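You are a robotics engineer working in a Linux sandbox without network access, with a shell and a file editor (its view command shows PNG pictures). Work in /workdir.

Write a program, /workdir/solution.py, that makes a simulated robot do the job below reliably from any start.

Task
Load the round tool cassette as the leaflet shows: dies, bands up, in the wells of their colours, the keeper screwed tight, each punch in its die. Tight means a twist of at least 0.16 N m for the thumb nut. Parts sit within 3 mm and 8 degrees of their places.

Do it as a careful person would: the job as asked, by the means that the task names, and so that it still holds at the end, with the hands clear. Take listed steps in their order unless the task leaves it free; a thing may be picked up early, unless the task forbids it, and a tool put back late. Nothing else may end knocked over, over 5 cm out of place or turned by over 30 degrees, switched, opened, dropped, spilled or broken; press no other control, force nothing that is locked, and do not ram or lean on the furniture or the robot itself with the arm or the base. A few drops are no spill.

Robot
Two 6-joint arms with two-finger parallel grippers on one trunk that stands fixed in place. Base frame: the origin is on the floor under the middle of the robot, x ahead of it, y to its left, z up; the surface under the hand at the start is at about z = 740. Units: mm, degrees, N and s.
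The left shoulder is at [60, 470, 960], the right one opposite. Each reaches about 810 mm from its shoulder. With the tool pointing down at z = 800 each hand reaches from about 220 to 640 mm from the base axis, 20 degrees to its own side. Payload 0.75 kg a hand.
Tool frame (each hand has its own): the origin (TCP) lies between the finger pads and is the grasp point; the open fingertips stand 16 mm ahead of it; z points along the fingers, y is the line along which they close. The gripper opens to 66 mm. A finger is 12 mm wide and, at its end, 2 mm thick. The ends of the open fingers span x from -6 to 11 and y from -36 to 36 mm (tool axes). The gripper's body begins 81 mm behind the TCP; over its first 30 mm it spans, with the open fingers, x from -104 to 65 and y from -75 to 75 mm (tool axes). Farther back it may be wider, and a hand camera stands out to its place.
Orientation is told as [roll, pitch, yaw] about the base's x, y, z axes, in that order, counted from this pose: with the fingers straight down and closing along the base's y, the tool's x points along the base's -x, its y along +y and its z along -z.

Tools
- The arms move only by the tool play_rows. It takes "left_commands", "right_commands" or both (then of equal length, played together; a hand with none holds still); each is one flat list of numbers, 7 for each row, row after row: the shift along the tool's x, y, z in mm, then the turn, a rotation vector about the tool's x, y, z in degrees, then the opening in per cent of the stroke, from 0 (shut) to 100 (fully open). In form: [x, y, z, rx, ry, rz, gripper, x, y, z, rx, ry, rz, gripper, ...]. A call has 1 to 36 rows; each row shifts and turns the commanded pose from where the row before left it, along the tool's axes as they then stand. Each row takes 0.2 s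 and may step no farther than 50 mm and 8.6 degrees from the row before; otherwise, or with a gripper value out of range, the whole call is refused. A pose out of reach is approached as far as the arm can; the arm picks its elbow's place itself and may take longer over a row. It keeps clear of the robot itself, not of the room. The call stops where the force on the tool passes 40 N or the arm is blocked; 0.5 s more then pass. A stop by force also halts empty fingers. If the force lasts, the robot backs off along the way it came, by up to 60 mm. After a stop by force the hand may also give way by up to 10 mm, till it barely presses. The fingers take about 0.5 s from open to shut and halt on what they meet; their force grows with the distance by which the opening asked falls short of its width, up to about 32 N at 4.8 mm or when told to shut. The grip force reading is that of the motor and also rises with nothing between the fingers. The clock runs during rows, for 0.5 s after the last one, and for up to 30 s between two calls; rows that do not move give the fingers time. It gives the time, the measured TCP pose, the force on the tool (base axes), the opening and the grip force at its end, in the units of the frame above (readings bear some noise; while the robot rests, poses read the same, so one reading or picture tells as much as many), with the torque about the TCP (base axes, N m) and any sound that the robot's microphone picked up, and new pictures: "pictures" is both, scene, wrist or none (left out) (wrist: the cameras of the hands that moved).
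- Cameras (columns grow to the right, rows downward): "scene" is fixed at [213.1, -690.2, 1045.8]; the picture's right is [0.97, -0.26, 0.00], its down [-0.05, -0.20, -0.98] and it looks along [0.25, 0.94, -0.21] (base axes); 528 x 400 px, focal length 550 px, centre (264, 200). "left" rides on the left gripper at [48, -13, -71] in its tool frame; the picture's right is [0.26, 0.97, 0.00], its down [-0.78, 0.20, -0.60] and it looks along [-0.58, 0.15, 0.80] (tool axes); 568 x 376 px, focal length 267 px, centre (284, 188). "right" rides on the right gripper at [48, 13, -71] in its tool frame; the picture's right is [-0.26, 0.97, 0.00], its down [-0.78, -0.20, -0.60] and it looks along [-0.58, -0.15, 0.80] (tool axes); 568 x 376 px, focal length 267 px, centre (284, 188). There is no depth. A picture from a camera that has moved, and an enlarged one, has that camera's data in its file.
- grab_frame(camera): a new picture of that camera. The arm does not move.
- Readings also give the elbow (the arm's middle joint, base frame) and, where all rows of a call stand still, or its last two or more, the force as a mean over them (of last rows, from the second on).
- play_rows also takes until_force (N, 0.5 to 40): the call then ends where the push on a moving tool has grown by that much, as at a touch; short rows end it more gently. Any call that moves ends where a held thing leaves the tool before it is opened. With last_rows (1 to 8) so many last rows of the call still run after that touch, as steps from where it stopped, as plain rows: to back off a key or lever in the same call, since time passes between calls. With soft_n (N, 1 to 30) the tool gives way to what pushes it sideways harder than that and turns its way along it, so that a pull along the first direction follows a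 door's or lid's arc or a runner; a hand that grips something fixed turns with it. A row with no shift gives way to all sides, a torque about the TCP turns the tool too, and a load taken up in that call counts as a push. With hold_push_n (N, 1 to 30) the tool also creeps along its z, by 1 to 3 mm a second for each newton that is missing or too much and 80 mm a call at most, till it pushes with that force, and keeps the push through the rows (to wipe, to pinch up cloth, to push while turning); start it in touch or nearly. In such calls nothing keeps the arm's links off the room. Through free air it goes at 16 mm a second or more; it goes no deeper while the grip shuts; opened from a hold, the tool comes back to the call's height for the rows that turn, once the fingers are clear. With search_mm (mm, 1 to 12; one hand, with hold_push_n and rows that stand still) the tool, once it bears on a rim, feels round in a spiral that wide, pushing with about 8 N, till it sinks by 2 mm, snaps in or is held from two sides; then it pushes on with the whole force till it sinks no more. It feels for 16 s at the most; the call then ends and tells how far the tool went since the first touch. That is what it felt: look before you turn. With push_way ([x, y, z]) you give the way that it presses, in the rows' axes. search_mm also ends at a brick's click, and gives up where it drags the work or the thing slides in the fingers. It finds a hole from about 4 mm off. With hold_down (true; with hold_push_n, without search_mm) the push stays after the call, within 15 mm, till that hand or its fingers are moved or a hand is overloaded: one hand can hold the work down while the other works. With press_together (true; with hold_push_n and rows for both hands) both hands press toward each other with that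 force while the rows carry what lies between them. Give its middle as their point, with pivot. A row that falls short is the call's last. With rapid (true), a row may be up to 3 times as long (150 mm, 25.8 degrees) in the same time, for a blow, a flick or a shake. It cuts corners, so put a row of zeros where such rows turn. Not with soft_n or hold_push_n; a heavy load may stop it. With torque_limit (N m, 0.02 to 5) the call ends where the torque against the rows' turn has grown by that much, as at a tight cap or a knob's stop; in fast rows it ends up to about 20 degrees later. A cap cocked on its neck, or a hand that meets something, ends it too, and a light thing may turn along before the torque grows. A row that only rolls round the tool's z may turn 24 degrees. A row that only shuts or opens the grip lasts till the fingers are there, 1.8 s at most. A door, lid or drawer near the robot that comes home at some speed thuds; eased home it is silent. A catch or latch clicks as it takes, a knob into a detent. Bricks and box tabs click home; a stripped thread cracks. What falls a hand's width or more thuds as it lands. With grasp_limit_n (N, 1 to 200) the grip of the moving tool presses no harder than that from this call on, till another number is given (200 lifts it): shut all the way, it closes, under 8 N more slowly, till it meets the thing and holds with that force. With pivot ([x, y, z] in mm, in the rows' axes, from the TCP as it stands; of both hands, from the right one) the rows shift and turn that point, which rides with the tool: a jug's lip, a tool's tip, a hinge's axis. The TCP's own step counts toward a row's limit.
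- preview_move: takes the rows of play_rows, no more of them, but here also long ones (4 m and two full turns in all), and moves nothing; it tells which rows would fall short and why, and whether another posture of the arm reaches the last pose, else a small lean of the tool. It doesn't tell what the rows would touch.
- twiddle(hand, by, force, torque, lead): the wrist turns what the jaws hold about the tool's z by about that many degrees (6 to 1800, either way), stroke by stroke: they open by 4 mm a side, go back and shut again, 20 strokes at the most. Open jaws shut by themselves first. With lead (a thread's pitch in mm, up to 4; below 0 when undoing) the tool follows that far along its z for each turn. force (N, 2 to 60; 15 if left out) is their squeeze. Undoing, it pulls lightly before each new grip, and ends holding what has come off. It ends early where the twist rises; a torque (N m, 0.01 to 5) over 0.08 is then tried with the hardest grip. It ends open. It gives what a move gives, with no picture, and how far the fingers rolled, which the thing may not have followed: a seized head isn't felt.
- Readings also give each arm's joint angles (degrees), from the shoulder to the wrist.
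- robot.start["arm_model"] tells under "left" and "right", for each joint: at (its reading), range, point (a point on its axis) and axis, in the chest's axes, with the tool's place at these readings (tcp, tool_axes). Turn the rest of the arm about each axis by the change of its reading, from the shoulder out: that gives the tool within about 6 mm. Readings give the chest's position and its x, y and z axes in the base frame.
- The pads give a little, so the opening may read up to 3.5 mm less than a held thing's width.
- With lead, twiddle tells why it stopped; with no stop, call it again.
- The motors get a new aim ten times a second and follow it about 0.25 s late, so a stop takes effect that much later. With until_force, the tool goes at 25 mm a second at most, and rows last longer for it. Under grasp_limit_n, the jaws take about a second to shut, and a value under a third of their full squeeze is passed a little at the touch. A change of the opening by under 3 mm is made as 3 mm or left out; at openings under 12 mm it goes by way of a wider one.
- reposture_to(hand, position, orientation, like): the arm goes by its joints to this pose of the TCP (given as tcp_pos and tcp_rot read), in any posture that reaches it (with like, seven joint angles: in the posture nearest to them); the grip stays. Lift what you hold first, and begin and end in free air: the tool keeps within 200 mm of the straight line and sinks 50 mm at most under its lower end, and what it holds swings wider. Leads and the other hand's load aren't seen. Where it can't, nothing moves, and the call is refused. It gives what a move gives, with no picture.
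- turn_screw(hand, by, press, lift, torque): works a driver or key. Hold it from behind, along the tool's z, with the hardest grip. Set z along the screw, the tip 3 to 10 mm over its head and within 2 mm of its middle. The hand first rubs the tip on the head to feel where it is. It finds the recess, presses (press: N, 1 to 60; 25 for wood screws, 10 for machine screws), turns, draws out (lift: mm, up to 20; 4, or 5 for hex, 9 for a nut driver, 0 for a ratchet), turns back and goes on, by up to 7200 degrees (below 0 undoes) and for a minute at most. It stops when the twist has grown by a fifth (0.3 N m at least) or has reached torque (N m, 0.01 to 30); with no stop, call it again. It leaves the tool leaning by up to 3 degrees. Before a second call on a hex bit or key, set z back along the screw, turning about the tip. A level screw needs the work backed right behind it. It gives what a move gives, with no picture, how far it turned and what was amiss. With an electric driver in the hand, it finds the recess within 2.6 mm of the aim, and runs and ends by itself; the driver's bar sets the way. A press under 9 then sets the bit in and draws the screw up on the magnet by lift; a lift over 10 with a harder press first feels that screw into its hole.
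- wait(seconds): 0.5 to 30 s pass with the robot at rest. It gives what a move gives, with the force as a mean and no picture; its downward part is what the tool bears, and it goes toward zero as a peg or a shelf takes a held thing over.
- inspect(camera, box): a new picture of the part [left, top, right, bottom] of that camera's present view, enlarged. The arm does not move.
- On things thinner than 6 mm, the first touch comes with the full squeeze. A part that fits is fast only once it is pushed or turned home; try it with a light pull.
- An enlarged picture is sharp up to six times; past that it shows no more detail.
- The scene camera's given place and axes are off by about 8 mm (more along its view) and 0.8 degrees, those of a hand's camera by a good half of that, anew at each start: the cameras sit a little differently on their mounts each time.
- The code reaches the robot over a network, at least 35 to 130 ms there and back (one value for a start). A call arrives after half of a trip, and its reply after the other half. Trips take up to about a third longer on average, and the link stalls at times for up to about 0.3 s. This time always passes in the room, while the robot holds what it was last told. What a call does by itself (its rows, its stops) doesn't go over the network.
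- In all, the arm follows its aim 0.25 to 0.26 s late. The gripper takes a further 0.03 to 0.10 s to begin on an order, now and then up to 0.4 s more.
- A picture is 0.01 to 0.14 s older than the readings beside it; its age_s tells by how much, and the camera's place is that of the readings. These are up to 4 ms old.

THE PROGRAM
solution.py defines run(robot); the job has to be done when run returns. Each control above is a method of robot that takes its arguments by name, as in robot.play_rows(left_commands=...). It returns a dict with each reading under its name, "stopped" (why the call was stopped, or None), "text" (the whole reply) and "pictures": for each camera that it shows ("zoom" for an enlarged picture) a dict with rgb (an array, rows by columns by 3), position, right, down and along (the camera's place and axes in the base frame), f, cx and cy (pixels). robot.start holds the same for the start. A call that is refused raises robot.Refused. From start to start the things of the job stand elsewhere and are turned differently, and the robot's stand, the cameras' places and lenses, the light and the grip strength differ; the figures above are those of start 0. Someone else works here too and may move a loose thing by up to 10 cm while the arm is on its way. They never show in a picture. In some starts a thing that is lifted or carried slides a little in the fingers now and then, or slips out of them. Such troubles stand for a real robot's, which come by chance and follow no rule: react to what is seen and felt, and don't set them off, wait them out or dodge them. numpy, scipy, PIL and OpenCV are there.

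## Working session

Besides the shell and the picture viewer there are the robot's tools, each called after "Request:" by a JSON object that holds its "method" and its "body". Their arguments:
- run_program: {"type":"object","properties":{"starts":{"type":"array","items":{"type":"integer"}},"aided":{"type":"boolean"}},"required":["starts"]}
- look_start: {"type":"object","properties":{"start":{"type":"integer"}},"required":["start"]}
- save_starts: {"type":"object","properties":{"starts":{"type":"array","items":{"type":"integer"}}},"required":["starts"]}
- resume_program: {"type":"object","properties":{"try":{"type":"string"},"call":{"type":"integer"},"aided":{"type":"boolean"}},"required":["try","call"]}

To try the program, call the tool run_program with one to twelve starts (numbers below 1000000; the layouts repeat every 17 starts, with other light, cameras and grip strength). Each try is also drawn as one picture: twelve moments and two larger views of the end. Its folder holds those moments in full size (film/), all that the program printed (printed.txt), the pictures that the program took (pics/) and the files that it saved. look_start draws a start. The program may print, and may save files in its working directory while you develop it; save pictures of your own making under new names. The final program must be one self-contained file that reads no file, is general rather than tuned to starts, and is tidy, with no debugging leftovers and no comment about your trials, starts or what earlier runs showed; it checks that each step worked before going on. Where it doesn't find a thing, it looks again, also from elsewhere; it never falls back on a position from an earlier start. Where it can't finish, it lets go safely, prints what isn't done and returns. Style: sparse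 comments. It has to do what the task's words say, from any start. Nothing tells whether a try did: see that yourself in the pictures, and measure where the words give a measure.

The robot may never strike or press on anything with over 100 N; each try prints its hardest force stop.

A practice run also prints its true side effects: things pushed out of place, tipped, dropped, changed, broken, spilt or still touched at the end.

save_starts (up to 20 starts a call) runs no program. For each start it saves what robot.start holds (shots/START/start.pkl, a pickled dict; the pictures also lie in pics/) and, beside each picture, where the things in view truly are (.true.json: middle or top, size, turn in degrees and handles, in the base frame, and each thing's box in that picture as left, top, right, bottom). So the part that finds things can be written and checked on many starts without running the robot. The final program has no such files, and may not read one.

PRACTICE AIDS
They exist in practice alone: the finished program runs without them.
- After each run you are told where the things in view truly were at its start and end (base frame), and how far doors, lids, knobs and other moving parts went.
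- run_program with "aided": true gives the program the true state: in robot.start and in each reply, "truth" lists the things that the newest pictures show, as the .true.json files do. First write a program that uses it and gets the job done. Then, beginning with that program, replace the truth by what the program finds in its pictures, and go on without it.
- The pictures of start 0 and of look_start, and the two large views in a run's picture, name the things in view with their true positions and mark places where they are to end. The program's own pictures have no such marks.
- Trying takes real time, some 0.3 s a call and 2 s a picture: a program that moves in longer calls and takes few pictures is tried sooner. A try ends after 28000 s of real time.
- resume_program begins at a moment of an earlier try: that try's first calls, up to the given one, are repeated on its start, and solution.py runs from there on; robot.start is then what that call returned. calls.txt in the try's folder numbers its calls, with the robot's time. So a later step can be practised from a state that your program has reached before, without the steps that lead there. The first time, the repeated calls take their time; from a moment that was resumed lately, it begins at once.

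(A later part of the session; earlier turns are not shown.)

```bash
cd /workdir && cat src/a_geom.py src/b_arm.py
```

```text
"""Loads the round tool cassette: dies, keeper, thumb nut, punches."""
import math

import cv2
import numpy as np
from scipy.spatial import ConvexHull
from scipy.spatial.transform import Rotation

EX, EY, EZ = np.eye(3)
DOWN = np.diag([-1.0, 1.0, -1.0])


# ---------------------------------------------------------------- geometry

def unit(v):
    v = np.asarray(v, float)
    return v / np.maximum(np.linalg.norm(v, axis=-1, keepdims=True), 1e-12)


def norm(v):
    return float(np.linalg.norm(v))


def rot(v):
    return cv2.Rodrigues(np.radians(np.asarray(v, float)))[0]


def rotvec(R):
    return Rotation.from_matrix(R).as_rotvec(degrees=True)


def heading(deg):
    return np.array([math.cos(math.radians(deg)), math.sin(math.radians(deg)), 0.0])


def bearing(v):
    return math.degrees(math.atan2(v[1], v[0]))


def wrap(deg, period=360.0):
    return (deg + period / 2) % period - period / 2


def swing(a, b):
    """The least rotation that turns direction a into b."""
    c = np.cross(a, b)
    return rot(unit(c) * math.degrees(math.atan2(norm(c), np.dot(a, b))))


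def pose(R=None, p=(0, 0, 0)):
    T = np.eye(4)
    if R is not None:
        T[:3, :3] = R
    T[:3, 3] = p
    return T


def inv(T):
    return pose(T[:3, :3].T, -T[:3, :3].T @ T[:3, 3])


def apply(T, X):
    return np.asarray(X, float) @ T[:3, :3].T + T[:3, 3]


def twist(v):
    return pose(rot(v[3:]), v[:3])


def untwist(T):
    return np.r_[T[:3, 3], rotvec(T[:3, :3])]


def shifted(T, d):
    T = np.array(T)
    T[..., :3, 3] += d
    return T


def blend(A, B, s):
    turn = rot(s * rotvec(B[:3, :3] @ A[:3, :3].T))
    return pose(turn @ A[:3, :3], A[:3, 3] + s * (B[:3, 3] - A[:3, 3]))


def hand_axes(yaw, lean):
    """Fingers down, leaning by `lean` so that they point along `yaw`."""
    return rot(EZ * yaw) @ rot(-EY * lean) @ DOWN


# ---------------------------------------------------------------- the arms

def turns(axis, deg):
    """Rotations about the y (1) or z (2) axis, for an array of angles."""
    a = np.radians(deg)
    R = np.zeros(np.shape(a) + (3, 3))
    i, j = (axis + 1) % 3, (axis + 2) % 3
    R[..., axis, axis] = 1
    R[..., i, i] = R[..., j, j] = np.cos(a)
    R[..., j, i], R[..., i, j] = np.sin(a), -np.sin(a)
    return R


class Chain:
    """Waist, shoulder, elbow, forearm roll, wrist pitch and wrist roll of one arm."""

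    def __init__(self, model, chest):
        point, tcp = apply(chest, model['point']), apply(chest, model['tcp'])
        self.shoulder, upper = point[1], point[3] - point[1]
        self.upper, self.fore, self.hand = norm(upper), norm(point[5] - point[3]), norm(tcp - point[5])
        bend = math.degrees(math.acos(upper[2] / self.upper)) - model['at'][1]
        limits = np.delete(model['range'], 2, axis=0) + np.array([0, bend, -bend, 0, 0, 0])[:, None]
        self.low = np.maximum(limits[:, 0] + 6, [-110, -60, 20, -100, 15, -180])
        self.high = np.minimum(limits[:, 1] - [6, 2, 6, 6, 6, 6], [110, 90, 140, 100, 120, 180])

    def forward(self, q):
        q = np.moveaxis(np.asarray(q, float), -1, 0)
        waist = turns(2, q[0])
        fore = waist @ turns(1, q[1] + q[2])
        T = np.zeros(q.shape[1:] + (4, 4))
        T[..., :3, :3] = fore @ turns(2, q[3]) @ turns(1, q[4]) @ turns(2, q[5])
        T[..., :3, 3] = (self.shoulder + self.upper * (waist @ turns(1, q[1]))[..., 2]
                         + self.fore * fore[..., 2] + self.hand * T[..., :3, 2])
        T[..., 3, 3] = 1
        return T

    def inverse(self, T):
        """Joint angles; a pose out of reach gives a straight elbow."""
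        w = np.moveaxis(T[..., :3, 3] - self.hand * T[..., :3, 2] - self.shoulder, -1, 0)
        cos = ((w ** 2).sum(0) - self.upper ** 2 - self.fore ** 2) / (2 * self.upper * self.fore)
        elbow = np.arccos(np.clip(cos, -1, 1))
        shoulder = np.arctan2(np.hypot(w[0], w[1]), w[2]) - np.arctan2(
            self.fore * np.sin(elbow), self.upper + self.fore * np.cos(elbow))
        waist = np.arctan2(w[1], w[0])
        fore = turns(2, np.degrees(waist)) @ turns(1, np.degrees(shoulder + elbow))
        M = np.swapaxes(fore, -1, -2) @ T[..., :3, :3]
        return np.degrees(np.stack([waist, shoulder, elbow, np.arctan2(M[..., 1, 2], M[..., 0, 2]),
                                    np.arccos(np.clip(M[..., 2, 2], -1, 1)),
                                    np.arctan2(M[..., 2, 1], -M[..., 2, 0])], -1))

    def room(self, q):
        """Degrees left to the nearest joint limit."""
        return np.minimum(q - self.low, self.high - q).min(-1)

    def jacobian(self, q, point=(0, 0, 0)):
        T = self.forward(q + np.vstack([np.zeros(6), 0.01 * np.eye(6)]))
        p = T[:, :3, :3] @ np.asarray(point, float) + T[:, :3, 3]
        return np.c_[p[1:] - p[0], rotvec(T[1:, :3, :3] @ T[0, :3, :3].T)].T / 0.01


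class Belief:
    """One Kalman filter for the errors of both arms and the places of the parts."""

    def __init__(self):
        self.x, self.P, self.slots = np.zeros(0), np.zeros((0, 0)), {}

    def reset(self, name, value, sigma):
        if name not in self.slots:
            self.slots[name] = np.arange(len(value)) + len(self.x)
            self.x, self.P = np.pad(self.x, (0, len(value))), np.pad(self.P, (0, len(value)))
        i = self.slots[name]
        self.x[i], self.P[i], self.P[:, i] = value, 0, 0
        self.loosen(name, sigma)

    def loosen(self, name, sigma):
        i = self.slots[name]
        self.P[i, i] += np.square(sigma)

    def __getitem__(self, name):
        return self.x[self.slots[name]]

    def linearise(self, names, model, x):
        """The pose that `model` predicts from the state x, and its slopes as twists."""
        split = lambda y: [y[self.slots[name]] for name in names]
        T, J = model(*split(x)), np.zeros((6, len(x)))
        for i in np.concatenate([self.slots[name] for name in names]):
            y = x.copy()
            y[i] += 0.01
            J[:, i] = untwist(inv(T) @ model(*split(y))) / 0.01
        return T, J

    def predict(self, names, model):
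        T, J = self.linearise(names, model, self.x)
        return T, J @ self.P @ J.T

    def update(self, names, model, seen, noise):
        x = self.x
        for _ in range(3):
            T, J = self.linearise(names, model, x)
            gain = self.P @ J.T @ np.linalg.inv(J @ self.P @ J.T + noise)
            x = self.x + gain @ (J @ (x - self.x) - untwist(inv(seen) @ T))
        self.x, self.P = x, self.P - gain @ J @ self.P
        self.P = (self.P + self.P.T) / 2


def between(A, B):
    """Poses from A (left out) to B, no farther apart than a row may step."""
    step = untwist(inv(A) @ B)
    n = math.ceil(max(norm(step[:3]) / 49.5, norm(step[3:]) / 8.5, 1e-6))
    return [blend(A, B, (i + 1) / n) for i in range(n)]


class Blocked(Exception):
    """A step could not be done as planned."""


class Arm:
    """Moves one hand to true poses, making up for the joints' offsets, friction and sag."""

    STROKE = 66.0
    FRICTION = np.array([0.14, 1.1, 0.38, 0.15, 0.2, 0.12])
    # joint offsets, camera mount, shift of the whole arm, bending of the joints under their load
    ERRORS = np.r_[[2, 1.5, 1.5, 3, 3, 3], [4, 4, 5, 0.4, 0.4, 0.5], [2, 2, 4], [0, 0.04, 0.06, 0.1, 0.1, 0]]

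    def __init__(self, robot, side, belief):
        self.robot, self.side, self.belief = robot, side, belief
        self.sign = 1 if side == 'left' else -1
        start = robot.start
        self.chain = Chain(start['arm_model'][side], pose(np.array(start['chest axes']).T, start['chest position']))
        belief.reset(side, 0 * self.ERRORS, self.ERRORS)
        self.note(start)
        camera = View(start['pictures'][side]).T
        self.mount = pose(self.read[:3, :3].T @ camera[:3, :3], (48.0, -12.6 * self.sign, -71.1))
        self.camera_shift = (self.read @ self.mount - camera)[:3, 3]
        self.gains = white_balance(View(start['pictures'][side]))
        self.opening, self.load, self.grasp = self.STROKE, None, None
        self.play = np.c_[np.zeros(6), self.FRICTION]
        self.play_cov = np.array([np.diag([0.0, (0.03 + 0.12 * f) ** 2]) for f in self.FRICTION])
        self.lose_aim()

    def note(self, reply):
        get = lambda name: reply[self.side + '_' + name]
        self.read = pose(Rotation.from_euler('xyz', get('tcp_rot'), degrees=True).as_matrix() @ DOWN, get('tcp_pos'))
        self.q, self.gap, self.reply = self.chain.inverse(self.read), get('finger_gap'), reply

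    def lose_aim(self):
        """After the robot has steered by itself, the commanded pose is only known roughly."""
        self.aim = self.read.copy()
        self.play[:, 0] = 0
        self.play_cov[:, 0, 0] = 1.0
        self.play_cov[:, 0, 1] = self.play_cov[:, 1, 0] = 0

    def offsets(self, q, errors):
        lever = (self.chain.forward(q + 0.01 * np.eye(6))[:, 2, 3] - self.chain.forward(q)[2, 3]) / 0.01
        return errors[:6] + errors[15:] * lever

    def tool(self, q=None, errors=None):
        q = self.q if q is None else q
        errors = self.belief[self.side] if errors is None else errors
        return shifted(self.chain.forward(q + self.offsets(q, errors)), errors[12:15])

    def eye(self, errors=None):
        errors = self.belief[self.side] if errors is None else errors
        return self.mount @ twist(errors[6:12])

    def joints(self, T):
        """The readings at which the tool truly stands at T (one pose or many)."""
        errors = self.belief[self.side]
        T = np.array(T)
        T[..., :3, 3] -= errors[12:15]
        q = self.chain.inverse(T)
        return q - (self.offsets(q - errors[:6], errors) if q.ndim == 1 else errors[:6])

    def reaches(self, T):
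        q = self.joints(T)
        return (self.chain.room(q) >= 0) & (q[..., 2] + self.belief[self.side][2] > 12)

    def send(self, aims, **options):
        for first in range(0, len(aims), 36):
            rows = []
            for T in aims[first:first + 36]:
                rows += [*untwist(inv(self.aim) @ T), 100 * self.opening / self.STROKE]
                self.aim = T
            self.note(self.robot.play_rows(**{self.side + '_commands': [float(v) for v in rows]}, **options))
            if self.reply['stopped'] or 'out of reach' in self.reply['text']:
                self.lose_aim()
                raise Blocked(f"{self.side} hand: {self.reply['stopped'] or 'out of reach'}")

    def follow(self, path, rest=1, learn=True, **options):
        """Play a path of joint readings, each joint's command leading it by its friction."""
        start, lead = self.q, self.chain.inverse(self.aim) - self.q
        aims, way, mark = [self.aim], np.zeros(6), start
        for q in path:
            moving = np.abs(q - mark) > 0.04
            way, mark = np.where(moving, np.sign(q - mark), way), np.where(moving, q, mark)
            lead = np.where(way != 0, self.play[:, 0] + way * self.play[:, 1], lead)
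            aims += between(aims[-1], self.chain.forward(q + lead))
        self.send(aims[1:] + aims[-1:] * rest, **options)
        travel = np.abs(self.q - start)
        self.belief.loosen(self.side, np.r_[0.004 * np.sqrt(travel + travel[:3].sum()), np.zeros(15)])
        self.play_cov[:, 0, 0] += 0.03 ** 2 + (0.008 * norm(travel[:5]) + 0.002 * travel[5]) ** 2
        for j in np.flatnonzero(way) if learn else ():
            if travel[j] > 0.08 or way[j] * (path[-1][j] - self.q[j]) > 0.06:
                h, P = np.array([1.0, way[j]]), self.play_cov[j]
                gain = P @ h / (h @ P @ h + 0.08 ** 2)
                self.play[j] += gain * np.clip(path[-1][j] + lead[j] - self.q[j] - h @ self.play[j], -3, 3)
                P -= np.outer(gain, h @ P)
        self.play[:, 1] = np.clip(self.play[:, 1], 0.5 * self.FRICTION, 2 * self.FRICTION)

    def straight(self, start, goal, step=25.0):
        """A path along a straight line that slows down towards its end."""
        d = untwist(inv(start) @ goal)
        n = math.ceil(1.5 * max(norm(d[:3]) / step, norm(d[3:]) / 7, 0.1))
        return [self.joints(blend(start, goal, math.sin(math.pi / 2 * (k + 1) / n))) for k in range(n)]

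    def sweep(self, corners):
        """A path through these joint readings that starts and ends gently."""
        fine = np.vstack([np.linspace(a, b, 20, endpoint=False) for a, b in zip(corners, corners[1:])] + [corners[-1]])
        T = self.chain.forward(fine)
        shift = np.linalg.norm(np.diff(T[:, :3, 3], axis=0), axis=1)
        turn = np.linalg.norm(rotvec(T[1:, :3, :3] @ np.swapaxes(T[:-1, :3, :3], 1, 2)), axis=1)
        rows = np.r_[0, np.cumsum(np.maximum(np.maximum(shift / 40, turn / 7.8), 1e-6))]
        speed = np.r_[0.4, np.ones(max(math.ceil(rows[-1] - 1.2), 0)), 0.6, 0.2]
        at = np.cumsum(speed) / speed.sum() * rows[-1]
        return list(np.array([np.interp(at, rows, joint) for joint in fine.T]).T)

    def line(self, goal, step=25.0, **options):
        self.follow(self.straight(self.tool(), goal, step), **options)

    def corner(self, first, goal, step=25.0):
        self.follow(self.straight(self.tool(), first, step) + self.straight(first, goal))

    def settle(self, goal, point, within, tries=5):
        """Nudge the joints till `point` of the tool stands over its place; its height matters little."""
        weight = np.array([3, 3, 0.4, 1.5, 1.5, 1.0])
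        for left in range(tries, -1, -1):
            now = self.tool()
            miss = np.r_[apply(goal, point) - apply(now, point), rotvec(goal[:3, :3] @ now[:3, :3].T)]
            if not left or (norm(miss[:2]) < within and abs(miss[2]) < 2.5 and norm(miss[3:]) < 1.2):
                return norm(miss[:2])
            A = np.vstack([weight[:, None] * self.chain.jacobian(self.q, point), np.diag([1, 4, 2, 1, 1, 1])])
            self.follow([self.q + np.linalg.lstsq(A, np.r_[weight * miss, np.zeros(6)], rcond=None)[0]])

    def relax(self):
        """Stop pressing on whatever the hand touches, but do not turn the wrist back."""
        q = np.r_[(self.q + self.play[:, 0])[:5], self.chain.inverse(self.aim)[5]]
        self.send(between(self.aim, self.chain.forward(q)))

    def roll(self, to, step=23.9, **options):
        """Turn the wrist alone. False if the torque stopped it."""
        by = to - self.chain.inverse(self.aim)[5]
        n = math.ceil(abs(by) / step + 1e-6)
        try:
            self.send([self.aim @ pose(rot(EZ * by * min(k, n) / n)) for k in range(1, n + 2)], **options)
        except Blocked:
            if 'torque' not in (self.reply['stopped'] or ''):
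                raise
        return not self.reply['stopped']

    def twist(self):
        """The torque against the wrist's roll, the joint's own friction included."""
        return -np.dot(self.reply[self.side + '_torque'], self.read[:3, 2])

    def fingers(self, opening, **options):
        self.opening = min(opening, self.STROKE)
        self.send([self.aim] * 2, **options)

    def look(self, at=None, radius=0.0):
        """A picture from the hand; with `at`, an enlarged one of that ball."""
        if at is None:
            picture = self.robot.grab_frame(camera=self.side)['pictures'][self.side]
        else:
            wide = View(self.robot.start['pictures'][self.side])
            wide.T = self.tool() @ self.eye()
            ring = at + radius * np.array([wide.T[:3, :2] @ heading(a)[:2] for a in range(0, 360, 45)])
            uv = wide.project(ring)
            low, high = np.clip(uv.min(0), 0, wide.size - 40), np.clip(uv.max(0), 40, wide.size)
            box = [float(v) for v in (*low, *np.maximum(high, low + 20))]
            picture = self.robot.inspect(camera=self.side, box=box)['pictures']['zoom']
        return self.own(View(picture, self.gains))

    def own(self, view):
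        """Give a picture from this hand its true camera pose."""
        if view.arm is None:
            view.arm, self.q = self, self.chain.inverse(shifted(view.T, self.camera_shift) @ inv(self.mount))
        view.T = self.tool() @ self.eye()
        return view
```

```bash
cd /workdir && cat src/c_vision.py src/d_parts.py
```

```text
# ---------------------------------------------------------------- pictures

TINTS = {'red': (1.0, -0.7, -0.3), 'yellow': (0.5, 0.5, -1.0), 'blue': (-0.8, -0.2, 1.0),
         'brass': (1.0, 0.0, -1.0), 'dark': (-0.33, -0.33, -0.33)}
MARGIN = 150


class View:
    """A picture, with `T`, the best guess of where its camera stood."""

    def __init__(self, picture, gains=(1, 1, 1)):
        self.rgb = np.asarray(picture['rgb'], np.float32) * np.float32(gains)
        self.f, self.c = picture['f'], np.array([picture['cx'], picture['cy']])
        axes = np.array([picture['right'], picture['down'], picture['along']], float).T
        self.T = pose(Rotation.from_matrix(axes).as_matrix(), picture['position'])
        self.size = np.array(self.rgb.shape[1::-1])
        self.smooth = cv2.GaussianBlur(self.rgb, (0, 0), 0.8)
        self.arm, self.blockers, self.maps = None, [], {}

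    def pixel(self, Y):
        return self.f * Y[..., :2] / np.maximum(Y[..., 2:], 1e-3) + self.c

    def project(self, X):
        return self.pixel(apply(inv(self.T), X))

    def ray(self, uv):
        uv = np.asarray(uv, float)
        return np.concatenate([(uv - self.c) / self.f, np.ones(uv.shape[:-1] + (1,))], -1) @ self.T[:3, :3].T

    def on_level(self, uv, z):
        d = self.ray(uv)
        return self.T[:3, 3] + d * ((z - self.T[2, 3]) / np.minimum(d[..., 2:], -1e-3))

    def inside(self, uv, margin=2):
        return np.all((uv > margin) & (uv < self.size - margin), axis=-1)

    def colours(self, uv):
        grid = (uv.reshape(-1, uv.shape[-2], 2) - 0.5).astype(np.float32)
        found = cv2.remap(self.smooth, grid, None, cv2.INTER_LINEAR, borderMode=cv2.BORDER_REPLICATE)
        return found.reshape(uv.shape[:-1] + (3,))

    def edge_map(self, scale, angle, tint):
        """Where the picture, shrunk by `scale`, has edges that face one of 16 ways; with a margin all round."""
        if scale not in self.maps:
            small = cv2.resize(self.rgb, None, fx=scale, fy=scale, interpolation=cv2.INTER_AREA)
            small = cv2.GaussianBlur(small, (0, 0), 0.9)
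            level = small.mean(2, keepdims=True) + 40
            self.maps[scale] = [cv2.Sobel(small, cv2.CV_32F, i, 1 - i, scale=0.125) / level for i in (1, 0)]
        key = (scale, angle if any(tint) else angle % 8, tint)
        if key not in self.maps:
            (gx, gy), c, s = self.maps[scale], math.cos(angle * np.pi / 8), math.sin(angle * np.pi / 8)
            across, lengthwise = c * gx + s * gy, c * gy - s * gx
            if any(tint):
                g = across @ np.float32(tint) - 0.8 * np.abs(lengthwise @ np.float32(tint))
            else:
                g = (np.abs(across) - 0.8 * np.abs(lengthwise)) @ np.full(3, 1 / 3, np.float32)
            g = np.maximum(g, 0) ** 2
            self.maps[key] = np.pad(cv2.dilate(g / (g + 0.03 ** 2), np.ones((2, 2))), MARGIN)
        return self.maps[key]

    def patches(self, colour, small, large):
        """Pixels in the middle of patches of this colour whose size (square mm, on the table) is in this range."""
        r, g, b = np.moveaxis(self.smooth, -1, 0)
        a, c, least = {'red': (r, g, 0.22), 'yellow': (np.minimum(r, 1.15 * g), b, 0.3), 'blue': (b, r, 0.2),
                       'brass': (np.minimum(r, 1.7 * g), b, 0.18), 'wood': (np.minimum(r, 1.7 * g), b, 0.1)}[colour]
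        mask = cv2.morphologyEx(np.uint8((a - c) / (a + c + 25) > least), cv2.MORPH_CLOSE, np.ones((3, 3)))
        _, _, stats, middles = cv2.connectedComponentsWithStats(mask)
        depth = apply(inv(self.T), self.on_level(middles[1:], TABLE + 20))[:, 2]
        size = stats[1:, cv2.CC_STAT_AREA] * (depth / self.f) ** 2
        return middles[1:][(small < size) & (size < large)] + 0.5

    def on_mat(self, at, radius):
        """Whether the bluish mat shows round this place, as it does not on the leaflet."""
        ring = np.array([(radius + more) * heading(a) for more in (8, 20) for a in range(0, 360, 15)])
        uv = self.project(ring + (*at[:2], TABLE))
        colours = self.colours(uv)
        colours = colours[self.inside(uv) & (colours.mean(1) > 45)]
        blue = (colours[:, 2] - colours[:, 0]) / (colours.mean(1) + 10)
        return np.sum((0.075 < blue) & (blue < 0.3)) > 0.25 * len(blue)

    def open_to(self, Y):
        """Which points (camera frame) lie in the picture with nothing known before them."""
        seen = (Y[:, 2] > 5) & self.inside(self.pixel(Y))
        for T, solid in self.blockers:
            back = inv(T)
            seen &= ~solid.hides(back[:3, 3], apply(back, Y))
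        return seen


def white_balance(view):
    """Gains that give the mat in the middle of the table its plain bluish grey."""
    x, y = np.meshgrid(np.arange(300, 560, 6.0), np.arange(-60, 240, 6.0))
    uv = view.project(np.c_[x.ravel(), y.ravel(), np.full(x.size, TABLE)])
    u, v = uv[view.inside(uv)].astype(int).T
    pixels = view.smooth[v, u]
    pixels = pixels[pixels.mean(1) > 50]
    if len(pixels) < 30:
        return np.ones(3)
    return np.array([0.93, 0.99, 1.08]) / np.median(pixels / pixels.mean(1, keepdims=True), axis=0)


class Hull:
    """A convex solid."""

    def __init__(self, corners):
        self.planes = np.unique(ConvexHull(corners).equations.round(3), axis=0)

    def hides(self, eye, X):
        start = self.planes[:, :3] @ eye + self.planes[:, 3]
        rate = (X - eye) @ self.planes[:, :3].T
        t = -start / np.where(np.abs(rate) < 1e-9, 1e-9, rate)
        enter = np.where(rate < 0, t, 0).max(1)
        leave = np.where(rate >= 0, t, 1).min(1)
        return np.maximum(enter, 0) < np.minimum(leave, 1)


class Shape:
    """A part: upright cylinders that hide things, and the edges that show in pictures.

    An edge is (points, tangents, tint); its tint, if any, lies to the left of its tangent."""

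    def __init__(self):
        self.solids, self.edges, self.flanks = [], [], []

    def solid(self, r, low, high, at=(0, 0), bores=()):
        self.solids.append((at[0], at[1], r, low, high, bores))

    def circle(self, r, z, tint=None, way=1, at=(0, 0), weight=1.0):
        a = np.linspace(0, 2 * np.pi, int(np.clip(3.5 * r, 24, 90)), endpoint=False)
        X = np.c_[at[0] + r * np.cos(a), at[1] + r * np.sin(a), 0 * a + z]
        self.edges.append((X, way * np.c_[-np.sin(a), np.cos(a), 0 * a], tint, weight))

    def line(self, a, b, tint=None, weight=1.0):
        a, b = np.asarray(a, float), np.asarray(b, float)
        s = np.linspace(0.12, 0.88, int(np.clip(norm(b - a) / 1.5, 4, 20)))[:, None]
        self.edges.append((a + s * (b - a), np.tile(unit(b - a), (len(s), 1)), tint, weight))

    def hexagon(self, flats, z, turn=0.0, weight=1.0):
        corner = lambda k: heading(turn + 60 * k) * flats / math.sqrt(3) + z * EZ
        for k in range(6):
            self.line(corner(k), corner(k + 1), weight=weight)

    def flank(self, r, low, high, tint=None, weight=1.0):
        self.flanks.append((np.zeros(3), r, low, high, tint, weight))

    def add(self, other, T):
        """Take in another shape that stands upright at T."""
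        x, y, z = T[:3, 3]
        self.edges += [(apply(T, X), along @ T[:3, :3].T, *rest) for X, along, *rest in other.edges]
        self.flanks += [(apply(T, at), *rest) for at, *rest in other.flanks]
        self.solids += [(x + a, y + b, r, low + z, high + z, bores) for a, b, r, low, high, bores in other.solids]

    def hides(self, eye, X, grow=0.0):
        d = X - eye
        a = np.maximum((d[:, :2] ** 2).sum(1), 1e-9)
        dz = np.where(np.abs(d[:, 2]) < 1e-9, 1e-9, d[:, 2])
        hidden = np.zeros(len(X), bool)
        for x, y, r, low, high, bores in self.solids:
            o = eye[:2] - (x, y)
            b = d[:, :2] @ o
            root = np.sqrt(np.maximum(b * b - a * (o @ o - (r + grow) ** 2), 0))
            t1, t2 = (low - grow - eye[2]) / dz, (high + grow - eye[2]) / dz
            enter = np.maximum(np.maximum((-b - root) / a, np.minimum(t1, t2)), 0)
            leave = np.minimum(np.minimum((-b + root) / a, np.maximum(t1, t2)), 1)
            through = enter < leave
            for at, width in bores:
                through &= np.maximum(*(np.linalg.norm(o + t[:, None] * d[:, :2] - at, axis=1) for t in (enter, leave))) > width
            hidden |= through
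        return hidden

    def outline(self, eye):
        """The edges seen from `eye`: points, tangents, tints, weights, edge numbers."""
        edges = list(self.edges)
        for foot, r, low, high, tint, weight in self.flanks:
            far = norm((eye - foot)[:2])
            if far > r + 1:
                z = np.linspace(low + 0.5, high - 0.5, int(np.clip((high - low) / 1.5, 3, 20)))
                for side in (1, -1):
                    at = foot + r * heading(bearing(eye - foot) + side * math.degrees(math.acos(r / far)))
                    edges.append((at + z[:, None] * EZ, np.tile(side * EZ, (len(z), 1)), tint, weight))
        each = [len(e[0]) for e in edges]
        X, along = np.vstack([e[0] for e in edges]), np.vstack([e[1] for e in edges])
        tint = np.repeat([TINTS.get(e[2], (0, 0, 0)) for e in edges], each, axis=0)
        weight, number = np.repeat([e[3] for e in edges], each), np.repeat(np.arange(len(edges)), each)
        seen = ~self.hides(eye, X, -0.12)
        return X[seen], along[seen], tint[seen], weight[seen], number[seen]


class Edges:
    """The edges found in a view near those of a shape at pose C (camera frame)."""

    def __init__(self, view, shape, C, reach):
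        X, along, tint, weight, number = shape.outline(inv(C)[:3, 3])
        Y = apply(C, X)
        seen = view.open_to(Y)
        self.share = min(1.0, seen.sum() / min(0.35 * len(seen) + 1, 70))
        self.view, self.X, self.weight, self.number = view, X[seen], weight[seen], number[seen]
        if not seen.any():
            return
        Y, tint = Y[seen], tint[seen]
        self.tinted = np.abs(tint).sum(1) > 0
        self.uv = view.pixel(Y)
        tangent = unit(view.pixel(Y + 0.05 * along[seen] @ C[:3, :3].T) - self.uv)
        self.normal = np.c_[tangent[:, 1], -tangent[:, 0]]
        n = int(math.ceil(reach)) + 2
        steps = np.arange(-n, n + 1.0)
        line = self.uv[:, None] + steps[None, :, None] * self.normal[:, None]
        strip = sum(view.colours(line + k * tangent[:, None]) for k in (-1.5, 0, 1.5)) / 3
        slope = (strip[:, 2:] - strip[:, :-2]) / 2
        level = strip[:, 1:-1].mean(2) + 40
        plain = np.linalg.norm(slope, axis=2) / math.sqrt(3)
        power = np.where(self.tinted[:, None], (slope * tint[:, None]).sum(2), plain)
        left, mid, right = power[:, :-2], power[:, 1:-1], power[:, 2:]
        peak = (mid >= left) & (mid > right) & (mid > 0) & view.inside(line[:, 2:-2])
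        self.offset = steps[2:-2] + np.where(peak, 0.5 * (left - right) / np.minimum(left - 2 * mid + right, -1e-6), 0)
        strength = (mid / level[:, 1:-1]) ** 2
        self.strength = np.where(peak, strength / (strength + 0.035 ** 2), 0)

    def match(self, C, spread):
        """For each point: how far its edge lies off, how sure that is, and its place."""
        Y = apply(C, self.X)
        moved = ((self.view.pixel(Y) - self.uv) * self.normal).sum(1)
        off = self.offset - moved[:, None]
        w = self.strength ** 2 * np.exp(-0.5 * (off / spread) ** 2)
        total = w.sum(1)
        return (w * off).sum(1) / (total + 1e-9), total / (total + 0.15), Y

    def found(self, C, spread):
        if not len(self.X):
            return 0.0
        return float(np.average(self.match(C, spread)[1], weights=self.weight))

    def jacobian(self, C, Y):
        n, f = self.normal, self.view.f
        g = f / Y[:, 2:] * np.c_[n, -(n * Y[:, :2]).sum(1) / Y[:, 2]] @ C[:3, :3]
        return np.c_[g, np.radians(np.cross(self.X, g))]


def slide(view, shape, C, reach):
    """Search the picture within `reach` mm for the shape: its best pose there, and how well it matches."""
    X, along, tint, weight, _ = shape.outline(inv(C)[:3, 3])
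    Y = apply(C, X)
    depth = max(Y[:, 2].mean(), 20.0)
    scale = min(1.0, 2 ** (round(2 * math.log2(1.1 * depth / view.f)) / 2))
    uv = view.pixel(Y)
    tangent = view.pixel(Y + 0.05 * along @ C[:3, :3].T) - uv
    angle = np.round(np.arctan2(-tangent[:, 0], tangent[:, 1]) * 8 / np.pi).astype(int) % 16
    n = min(math.ceil(reach * view.f * scale / depth), MARGIN // 2)
    corner = np.floor(uv * scale).astype(int) + MARGIN - n
    usable = (Y[:, 2] > 5) & view.inside(uv, (2 - n) / scale)
    score = np.zeros((2 * n + 1, 2 * n + 1), np.float32)
    for (u, v), a, t, w in zip(*(column[usable].tolist() for column in (corner, angle, tint, weight))):
        score += w * view.edge_map(scale, a, tuple(t))[v:v + 2 * n + 1, u:u + 2 * n + 1]
    score = cv2.GaussianBlur(score / weight.sum(), (0, 0), 0.7)
    v, u = np.unravel_index(score.argmax(), score.shape) if score.any() else (n, n)
    middle = Y.mean(0)
    moved = np.r_[(view.pixel(middle) + (np.array([u, v]) - n) / scale - view.c) / view.f, 1]
    return shifted(C, unit(moved) * norm(middle) - middle), float(score.max())


def refine(view, shape, C, prior, cov, blur=1.5):
    """Fit the shape's edges, starting at C, which may be `blur` mm off.

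    Gives the pose, the information that the edges hold about it, and the share of them found."""
    stiff = np.linalg.inv(cov + 1e-6 * np.eye(6))
    mm = view.f / max(C[2, 3], 20.0)
    fine = max(0.7, 0.13 * mm)
    for spread in np.geomspace(max(blur * mm, 1.5), fine, 5):
        edges = Edges(view, shape, C, 2.5 * spread)
        if len(edges.X) < 12:
            return C, np.zeros((6, 6)), 0.0
        for _ in range(3):
            off, sure, Y = edges.match(C, spread)
            J = edges.jacobian(C, Y)
            w = sure * edges.weight * min(1.0, 120 / len(off)) / spread ** 2
            info = (J.T * w) @ J
            C = C @ twist(np.linalg.solve(info + stiff, J.T @ (w * off) - stiff @ untwist(inv(prior) @ C)))
    return C, info, edges.found(C, fine) * edges.share


def noise_of(info, C):
    """The covariance of a fit; its distance is no better than the sizes it is judged by."""
    far = np.r_[0.004 * inv(C)[:3, 3], 0, 0, 0]
    floor = np.diag(np.square([0.15, 0.15, 0.2, 0.15, 0.15, 0.25]))
    return np.linalg.inv(info + np.diag([1e-4] * 3 + [1e-5] * 3)) + floor + np.outer(far, far)


def surprise(prior, cov, C, info):
    miss = untwist(inv(C) @ prior)
    return math.sqrt(miss @ np.linalg.solve(cov + noise_of(info, C), miss))


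def locate(view, shape, prior, cov, reach, freedom):
    """The best of several fits: from the prior, from the best match within reach, and at other distances."""
    first = slide(view, shape, prior, reach)[0]
    ray = unit(first[:3, 3]) * min(math.sqrt(np.trace(freedom[:3, :3])), 5.0)
    starts = [(prior, 0.8), (first, 1.5), (first, 0.6)] + [(shifted(first, k * ray), 0.8) for k in (-1, 1) if norm(ray) > 2]
    fits = [refine(view, shape, C, C, freedom, blur) for C, blur in starts]
    return max(fits, key=lambda fit: fit[2] - 0.003 * min(surprise(prior, cov, *fit[:2]), 7) ** 2)


def spin(view, shape, C, period):
    """Turn the shape about its axis to where its edges match best."""
    spread = max(1.0, 0.4 * view.f / C[2, 3])
    turned = [C @ pose(rot(EZ * a)) for a in np.arange(0, period, 4.0)]
    return max(turned, key=lambda T: Edges(view, shape, T, 2.5 * spread).found(T, spread))


# ---------------------------------------------------------------- the parts

WELLS = {'red': 90.0, 'yellow': 210.0, 'blue': 330.0}
WELL_RING, BASE_TOP, POST_TOP, STUD_TOP = 33.0, 18.0, 46.0, 58.0
TIP_LENGTH = 16.0
TIP_WIDTH = {'red': 14.0, 'yellow': 13.0, 'blue': 7.0}


def base_shape():
    s = Shape()
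    s.solid(59.9, 0, BASE_TOP - 0.8)
    s.solid(7.5, BASE_TOP, POST_TOP - 0.8)
    s.solid(3.7, POST_TOP, STUD_TOP - 0.8)
    for colour, angle in WELLS.items():
        at = WELL_RING * heading(angle)
        s.circle(22.4, BASE_TOP, colour, 1, at)
        s.circle(18.43, BASE_TOP, colour, -1, at)
    s.circle(59.2, BASE_TOP, weight=0.5)
    s.circle(3.0, STUD_TOP, weight=0.5)
    return s


def die_shape(colour):
    s = Shape()
    s.solid(17.0, 1.0, 25.0)
    s.circle(17.05, 15.0, colour, 1)
    s.circle(17.05, 23.1, colour, -1)
    s.circle(16.0, 26.0)
    s.circle(17.0, 25.0, weight=0.5)
    s.circle(17.0, 1.0, weight=0.5)
    s.circle(16.0, 0.0)
    if colour == 'yellow':
        s.hexagon(15.4, 26.0)
    else:
        s.circle(TIP_WIDTH[colour] / 2 + 1.22, 26.0)
    s.flank(17.05, 15.0, 23.0, colour)
    s.flank(17.0, 1.0, 15.0, weight=0.5)
    return s


def punch_shape(colour):
    s = Shape()
    r = TIP_WIDTH[colour] / 2
    s.solid(9.0, TIP_LENGTH + 0.4, 61.0)
    s.solid(r, 0.3, TIP_LENGTH + 0.4)
    s.circle(9.05, 46.0, colour, 1)
    s.circle(9.05, 58.1, colour, -1)
    s.circle(8.0, 62.0)
    s.circle(9.0, 61.0, weight=0.5)
    s.circle(9.0, TIP_LENGTH + 0.4)
    s.flank(9.05, 46.0, 58.0, colour)
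    s.flank(9.0, TIP_LENGTH, 46.0)
    if colour != 'yellow':
        s.circle(r, 0.3)
        s.flank(r, 0.5, TIP_LENGTH)
    return s


def hexagon_tip_shape():
    s = Shape()
    s.solids = punch_shape('yellow').solids
    s.hexagon(TIP_WIDTH['yellow'], 0.0)
    for angle in range(0, 360, 60):
        corner = heading(angle) * TIP_WIDTH['yellow'] / math.sqrt(3)
        s.line(corner, corner + TIP_LENGTH * EZ)
    return s


def keeper_shape(holes=True):
    s = Shape()
    s.solid(49.0, 0.5, 4.3, bores=[(WELL_RING * heading(angle)[:2], 10.0) for angle in WELLS.values()])
    s.solid(13.0, 4.3, 16.3)
    s.circle(48.4, 5.0, weight=0.5)
    s.circle(49.0, 4.3)
    s.circle(49.0, 0.5, weight=0.5)
    s.circle(12.3, 17.0)
    s.circle(13.0, 5.0, weight=0.5)
    s.flank(13.0, 5.0, 16.0)
    if holes:
        s.hexagon(15.8, 17.0)
        for angle in WELLS.values():
            s.circle(11.1, 5.0, at=WELL_RING * heading(angle))
    return s


def nut_shape():
    s = Shape()
    s.solid(15.0, 6.0, 15.3)
    s.solid(8.0, 0.3, 6.0)
    s.circle(15.25, 6.0, 'brass', weight=0.5)
    s.circle(14.37, 16.0)
    s.circle(5.28, 16.0)
    s.circle(8.0, 0.3)
    s.flank(15.25, 6.0, 15.0, 'brass')
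    return s


def stand_shape():
    s = Shape()
    for x in range(-48, 49, 24):
        s.solid(25.0, 0.0, 23.0, (x, 0))
    top = [(73, -28, 24), (73, 28, 24), (-73, 28, 24), (-73, -28, 24)]
    for a, b in zip(top, top[1:] + top[:1]):
        s.line(a, b, 'brass')
    for x, r in ((-45, 7.7), (0, 8.2), (45, 4.2)):
        s.circle(r, 24.0, 'dark', at=(x, 0), weight=0.5)
    return s


def finger_corners(gap, grow=0.0):
    """Corners of both fingers in the tool frame, level by level from the tip."""
    levels = [(15.2, -1.3, 8.5, 0.0, 1.8), (-7.0, -8.5, 13.0, 1.8, 11.8), (-24.0, -15.0, 19.0, 3.5, 21.0),
              (-47.0, -27.0, 28.0, 5.5, 29.0), (-62.0, -22.0, 22.0, 6.0, 29.0)]
    return [np.array([[(x, side * (gap / 2 + y), z + grow) for x in (back - grow, front + grow)
                       for y in (inner - grow, outer + grow)] for z, back, front, inner, outer in levels])
            for side in (1, -1)]


def finger_hulls(gap):
    return [Hull(corners.reshape(-1, 3)) for corners in finger_corners(gap, 0.8)]


def fingers_shape(gap):
    s = Shape()
    rim = np.array([(12.8, 11.58, -7.0), (8.45, 1.62, 15.04), (8.45, 0.03, 15.04),
                    (-1.25, -0.13, 14.68), (-14.05, 3.44, -21.0)]) + gap / 2 * EY
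    for points in (rim, (rim * (1, -1, 1))[::-1]):
            s.line(a, b, 'dark')
    return s
```

```bash
cd /workdir && cat src/e_world.py src/f_bench.py
```

```text
# ---------------------------------------------------------------- the table

TABLE, LEAFLET, TRUNK_FRONT, TRUNK_TOP = 740.0, 570.0, 165.0, 890.0
PAD = np.array([3.0, 0.0, 10.0])


def pitch_of(T):
    return round(math.degrees(math.acos(np.clip(T[2, 2], -1, 1))) / 90) * 90


class Part:
    """A thing that is lost, loose on the table, held, seated in the base, or askew: at rest in any other way.

    Its frame stands on its foot, with z along its axis."""

    # radius, height, height and width of the grip, height of its foot in the cassette, of its mouth
    SIZES = {'base': (60.0, 58.0, 52.0, 8.0, 0.0, 0.0), 'die': (17.0, 26.0, 17.5, 34.0, 6.0, 18.0),
             'keeper': (49.0, 17.0, 13.0, 26.0, 32.0, 46.0), 'nut': (15.0, 16.0, 9.0, 30.0, 49.0, 58.0),
             'punch': (9.0, 62.0, 48.0, 18.0, 16.0, 32.0), 'stand': (78.0, 24.0, 0.0, 0.0, 0.0, 0.0)}

    def __init__(self, belief, kind, shape, colour=None):
        self.belief, self.kind, self.shape, self.colour = belief, kind, shape, colour
        self.name = f'{colour} {kind}' if colour else kind
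        self.radius, self.height, self.hold, self.width, self.seat_z, self.mouth_z = self.SIZES[kind]
        self.period = {'base': 360.0, 'keeper': 120.0, 'stand': 360.0}.get(kind, 60.0 if colour == 'yellow' else 0.0)
        self.size = math.hypot(self.radius, self.height / 2)
        self.pad = PAD - (2.5 * EX if kind == 'nut' else 0)
        self.relay_cost = 6.0 if kind == 'punch' else 2.5
        # how far it may be left to sink into its seat by itself
        self.drop = 4.5 if kind == 'die' else 0.0
        self.state, self.last, self.doubted = 'lost', None, False
        self.pitch, self.turn, self.askew = 0, 0.0, None

    def grip_height(self, T):
        return self.hold if pitch_of(T) == 0 else self.height / 2

    def rest(self, pitch):
        """How the part lies on the table: upright (0), on its side (90) or on its head (180)."""
        lift = {0: 0.0, 90: self.radius, 180: self.height}[abs(pitch)]
        return pose(rot(EY * pitch), lift * EZ)

    def model(self, place):
        return pose(rot(EZ * place[3]), place[:3]) @ self.rest(self.pitch)

    @property
    def T(self):
        return self.askew if self.state == 'askew' else self.model(self.belief[self.name])

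    @property
    def middle(self):
        return apply(self.T, self.height / 2 * EZ)

    def put(self, at, yaw, pitch, sigma, turn_sigma=60.0):
        self.pitch, self.state = pitch, 'loose'
        self.belief.reset(self.name, [at[0], at[1], TABLE, yaw], [sigma, sigma, 1.0, turn_sigma])

    def lose(self, near):
        self.state, self.last = 'lost', near

    def blocks(self, T=None):
        """Rounded boxes that cover it: x, y, yaw, half length, half width, radius, top."""
        T = self.T if T is None else T
        if self.kind == 'stand':
            return [(T[0, 3], T[1, 3], bearing(T[:3, 0]), 73.0, 28.0, 2.0, T[2, 3] + self.height)]
        if abs(T[2, 2]) < 0.5:
            x, y, z = apply(T, self.height / 2 * EZ)
            return [(x, y, bearing(T[:3, 2]), self.height / 2, self.radius, 0.0, z + self.radius)]
        ends = [(r, apply(T, [(x, y, low - 0.8), (x, y, high + 0.8)])) for x, y, r, low, high, _ in self.shape.solids]
        return [(*end[0, :2], 0.0, 0.0, 0.0, r, end[:, 2].max()) for r, end in ends]

    def skin(self):
        return np.array([r * heading(a) + z * EZ for _, _, r, low, high, _ in self.shape.solids
                         for z in (low, high) for a in np.arange(0, 360, 360 // int(4 + r / 2))])


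def hand_skin(gap):
    """Points all over the underside of the hand, in the tool frame."""
    points = []
    for corners in finger_corners(gap):
        corners = np.concatenate([corners, (corners[:, :2] + corners[:, 2:]) / 2], axis=1)
        for low, high, n in zip(corners, corners[1:], (4, 2, 2, 1)):
            points += [low + (high - low) * k / n for k in range(n)]
    for back, front, side, z in ((-25, 22, 77, -78), (35, 62, 27, -69), (35, 65, 27, -92), (-106, -40, 27, -93),
                                 (-108, -106, 27, -148)):
        x, y = np.meshgrid(np.linspace(back, front, 2 + (front - back) // 25), np.linspace(-side, side, side // 7 + 1))
        points.append(np.c_[x.ravel(), y.ravel(), np.full(x.size, z)])
    return np.vstack(points)


def clearance(poses, points, blocks, wall):
    """For each pose and point, the distance to the table, the leaning leaflet, the trunk and the blocks."""
    X = (points @ np.swapaxes(poses[..., :3, :3], -1, -2) + poses[..., None, :3, 3]).astype(np.float32)
    x, y, z = X[..., 0], X[..., 1], X[..., 2]
    gap = np.minimum(z - TABLE, 0.9 * (wall + 0.45 * (z - TABLE) - x))
    gap = np.minimum(gap, np.maximum(x - TRUNK_FRONT, z - TRUNK_TOP))
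    low, high = X.reshape(-1, 3).min(0) - 30, X.reshape(-1, 3).max(0) + 30
    for bx, by, yaw, length, width, radius, top in blocks:
        span = length + width + radius
        if top < low[2] or bx + span < low[0] or bx - span > high[0] or by + span < low[1] or by - span > high[1]:
            continue
        c, s = np.float32(heading(yaw)[:2])
        dx, dy = x - np.float32(bx), y - np.float32(by)
        along, across = np.abs(c * dx + s * dy) - np.float32(length), np.abs(c * dy - s * dx) - np.float32(width)
        aside = np.hypot(np.maximum(along, 0), np.maximum(across, 0)) - np.float32(radius + 2.5)
        gap = np.minimum(gap, np.maximum(aside, z - np.float32(top)))
    return gap


def above(T, height):
    """A pose higher up, and so far back that a leaning hand still sees where it is going."""
    y = T[..., :3, 1]
    ahead = unit(np.cross(y, EZ))
    lean = np.arcsin(np.clip(-T[..., 2, 0], -1, 1))
    return shifted(T, height * (np.cross(ahead, y) - ahead * np.tan(np.maximum(lean - 0.25, 0))[..., None]))


# ---------------------------------------------------------------- seeing and moving

class Bench:
    """The two arms, the parts, and the ways to look at them and to move among them."""

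    def __init__(self, robot):
        self.robot, self.belief = robot, Belief()
        self.arms = [Arm(robot, side, self.belief) for side in ('left', 'right')]
        part = lambda *args: Part(self.belief, *args)
        self.base, self.stand = part('base', base_shape()), part('stand', stand_shape())
        self.keeper, self.nut = part('keeper', keeper_shape()), part('nut', nut_shape())
        self.dies = {c: part('die', die_shape(c), c) for c in WELLS}
        self.punches = {c: part('punch', punch_shape(c), c) for c in ('yellow', 'red', 'blue')}
        self.loading = [*self.dies.values(), self.keeper, self.nut, *self.punches.values()]
        self.parts = [self.base, self.stand, *self.loading]
        self.wall = LEAFLET

    def seat(self, part, turn=None):
        """The part's place in the frame of the base."""
        at = WELL_RING * heading(WELLS[part.colour]) if part.colour else np.zeros(3)
        return pose(rot(EZ * (part.turn if turn is None else turn)), at + part.seat_z * EZ)

    def where(self, part):
        return self.base.T @ self.seat(part) if part.state == 'seated' else part.T

    def summit(self):
        """How high the base stands with all that sits in it."""
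        return max([STUD_TOP] + [part.seat_z + part.height for part in self.loading if part.state == 'seated'])

    def shape_of(self, part):
        """The base is seen together with what sits in it."""
        if part is not self.base:
            return part.shape
        shape = base_shape()
        for p in self.loading:
            if p.state == 'seated':
                shape.add(keeper_shape(holes=False) if p is self.keeper else p.shape, self.seat(p))
        return shape

    def blocks(self, *without):
        return [block for part in self.parts if part.state not in ('lost', 'held') and part not in without
                for block in part.blocks(self.where(part))]

    def sight(self, view, part):
        """Tell the view which known things may hide this part."""
        arm = view.arm
        others = [p for p in self.parts if p is not part
                  and (p.state in ('loose', 'askew') or (p.state == 'seated' and part is not self.base))]
        view.blockers = [(inv(arm.eye()), finger) for finger in finger_hulls(arm.gap)]
        view.blockers += [(inv(view.T) @ self.where(p), p.shape) for p in others]
        if arm.load and arm.load is not part:
            view.blockers.append((inv(arm.eye()) @ arm.grasp, arm.load.shape))
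        return view

    def find_camera(self, arm, view):
        """Where the camera sits on the hand, from how it sees the fingers."""
        model = lambda errors: inv(arm.eye(errors))
        prior, cov = self.belief.predict([arm.side], model)
        reach = 3 * math.sqrt(cov[0, 0] + cov[1, 1]) + 1
        C, info, score = locate(view, fingers_shape(arm.gap), prior, cov, reach, 4 * cov + 0.03 * np.eye(6))
        if score > 0.4:
            self.belief.update([arm.side], model, C, noise_of(info, C))
        log('camera', arm.side, round(score, 2), self.belief[arm.side][6:12])

    def in_camera(self, arm, part):
        model = lambda errors, place: inv(arm.tool(errors=errors) @ arm.eye(errors)) @ part.model(place)
        return [arm.side, part.name], model

    def match(self, view, part, reach):
        """Fit the part near where it is expected: its pose, the information and the score of the fit."""
        names, model = self.in_camera(view.arm, part)
        prior, cov = self.belief.predict(names, model)
        shape, freedom = self.shape_of(part), 4 * cov + np.diag(np.square([5, 5, 3, 0.7, 0.7, 4]))
        C, info, score = locate(self.sight(view, part), shape, prior, cov, reach, freedom)
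        if part.period and not part.pitch and part.kind != 'punch' and cov[5, 5] > 25 ** 2:
            C = spin(view, shape, C, part.period)
            C, info, score = refine(view, shape, C, C, freedom, 0.8)
            self.belief.x[self.belief.slots[part.name][3]] += untwist(inv(prior) @ C)[5]
        return C, info, score

    def accept(self, view, part, C, info, score):
        """Tell the filter about a good fit. A part that has moved must not upset what is known of the arm."""
        names, model = self.in_camera(view.arm, part)
        prior, cov = self.belief.predict(names, model)
        miss, odd = untwist(inv(C) @ prior), surprise(prior, cov, C, info)
        log('fit', part.name, part.pitch, round(score, 2), 'miss', miss, 'surprise', round(odd, 1))
        dump(view, self.shape_of(part), C)
        if score < 0.42:
            return False
        if odd > 4.5:
            self.belief.loosen(part.name, [norm(miss[:3]), norm(miss[:3]), 0, norm(miss[3:])])
            odd = surprise(*self.belief.predict(names, model), C, info)
        if odd > 9:
            return False
        self.belief.update(names, model, C, noise_of(info, C) * max(1, odd / 3.5) ** 2)
        return True

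    def observe(self, arm, part, slack=5.0):
        """Look closely at the part where it should be. Gives the view if it is there."""
        cov = self.belief.predict(*self.in_camera(arm, part))[1]
        reach = min(3 * math.sqrt(np.linalg.eigvalsh(cov[:3, :3])[-1]) + slack, 45.0)
        view = arm.look(part.middle, part.size + reach)
        return arm.own(view) if self.accept(view, part, *self.match(view, part, reach)) else None

    def fit_tilted(self, view, part, prior, about, cov, tilts):
        """Fit a part that may have tipped about the pose `about` (its own frame)."""
        best = locate(view, part.shape, prior, cov, 6.0, cov)
        if best[2] < 0.55:
            starts = [slide(view, part.shape, prior @ about @ pose(rot(tilt)) @ inv(about), 14)[0] for tilt in tilts]
            other = max((refine(view, part.shape, T, T, 9 * cov, 2.0) for T in starts), key=lambda fit: fit[2])
            best = other if other[2] > best[2] + 0.04 else best
        dump(view, part.shape, best[0])
        return best[0], best[2]

    def judge(self, part, T):
        """Note a part that was seen at T as seated or as askew."""
        off = untwist(inv(self.base.T @ self.seat(part)) @ T)
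        turn = wrap(off[5], part.period) if part.period else 0.0
        fits = norm(off[:2]) < 2.8 and abs(off[2]) < (1.8 if part is self.nut else 2.5) and norm(off[3:5]) < 5
        log('judge', part.name, off, fits)
        if fits and part is self.dies['yellow']:
            part.turn += turn
        level = unit(np.cross(T[:3, 2], EZ)) if not part.period and abs(T[2, 2]) < 0.99 else T[:3, 1]
        part.state, part.askew = 'seated' if fits else 'askew', pose(swing(T[:3, 1], level) @ T[:3, :3], T[:3, 3])

    def check(self, view, part):
        """Measure how a part that is seated or askew really sits. It is lost if it isn't there."""
        prior = self.where(part)
        cov = np.diag(np.square([0.7, 0.7, 2.5, 1.5, 1.5, 5] if part.state == 'seated' else [2, 2, 3, 4, 4, 5]))
        tilts = [0 * EZ] + [14 * heading(a) for a in range(0, 360, 60)]
        about = pose(None, part.height / 2 * EZ)
        C, score = self.fit_tilted(self.sight(view, part), part, inv(view.T) @ prior, about, cov, tilts)
        log('check', part.name, round(score, 2), untwist(inv(prior) @ view.T @ C))
        if score < 0.4:
            part.lose(prior[:3, 3])
            raise Blocked(f'the {part.name} is not seen where it was left')
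        self.judge(part, view.T @ C)

    def weigh_up(self, arm):
        """Measure how the held part sits in the fingers. False if it can't be made out."""
        part = arm.load
        view = self.sight(arm.look(apply(arm.tool() @ arm.grasp, part.height / 2 * EZ), part.size + 9), part)
        about = pose(arm.grasp[:3, :3].T, apply(inv(arm.grasp), part.pad))
        ways = np.array([untwist(about @ twist(0.01 * way) @ inv(about)) / 0.01 for way in np.diag([3, 0.6, 3, 1, 6, 1])])
        cov = ways.T @ ways + np.diag([0, 0, 0, 0, 0, 4.0])
        C, score = self.fit_tilted(view, part, inv(arm.eye()) @ arm.grasp, about, cov, [EY * a for a in range(-32, 33, 8)])
        log('held', part.name, round(score, 2), untwist(inv(inv(arm.eye()) @ arm.grasp) @ C), 'gap', arm.gap)
        if score > 0.42:
            arm.grasp = arm.eye() @ C
        return score > 0.42

    def find_flats(self, arm):
        """Measure how the hexagon tip of the held punch is turned."""
        view = self.sight(arm.look(apply(arm.tool() @ arm.grasp, 8 * EZ), 17), arm.load)
        shape, prior = hexagon_tip_shape(), inv(arm.eye()) @ arm.grasp
        C = spin(view, shape, prior, 60)
        C, _, score = refine(view, shape, C, C, np.diag(np.square([0.4, 0.4, 0.6, 0.05, 0.05, 6])), 0.8)
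        log('flats', round(score, 2), untwist(inv(prior) @ C))
        dump(view, shape, C)
        if score > 0.3:
            arm.grasp = arm.grasp @ pose(rot(EZ * wrap(untwist(inv(prior) @ C)[5], 60)))

    def use(self, arm):
        for other in self.arms:
            if other is not arm:
                self.park(other)

    def park(self, arm):
        home = pose(hand_axes(-25 * arm.sign, 0), (270, 440 * arm.sign, 1090))
        if norm((arm.tool() - home)[:3, 3]) > 50:
            self.travel(arm, home)

    def travel(self, arm, goal):
        """Rise clear, swing over by the joints and come down to the goal."""
        skin = np.vstack([hand_skin(arm.gap), apply(arm.grasp, arm.load.skin())]) if arm.load else hand_skin(arm.gap)
        blocks, now, best = self.blocks(), arm.tool(), None
        least = 72 - min((skin @ T[2, :3]).min() for T in (now, goal))
        for level in [0] * (norm((goal - now)[:2, 3]) < 60) + [least + more for more in (0, 25, 60, 110, 170)]:
            ends = []
            for T in (now, goal):
                rise = max(TABLE + level - T[2, 3], 0)
                inward = unit((arm.chain.shoulder - T[:3, 3]) * (1, 1, 0))
                tops = [shifted(T, rise * EZ + k * rise * inward) for k in (0, 0.15, 0.4, 0.8)]
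                ends.append(next((top for top in tops if arm.joints(top)[2] > min(22, arm.joints(T)[2] - 0.1)), tops[-1]))
            path = arm.sweep(np.array([arm.q] + [arm.joints(T) for T in (*ends, goal)]))
            poses = np.array([now] + [arm.tool(q) for q in path])
            gaps = clearance(poses, skin, blocks, self.wall).min(1)
            wanted = [gap - 3 + 0.2 * np.linalg.norm(poses[:, :3, 3] - T[:3, 3], axis=1)
                      for gap, T in ((gaps[0], now), (gaps[-1], goal))]
            room = (gaps - np.minimum(np.minimum(*wanted), 22)).min()
            if best is None or room > best[0]:
                best = room, path
            if room >= 0:
                break
        log('travel', arm.side, goal[:3, 3], 'level', round(level), 'room', round(best[0], 1), 'rows', len(best[1]))
        arm.follow(best[1], rest=2)
```

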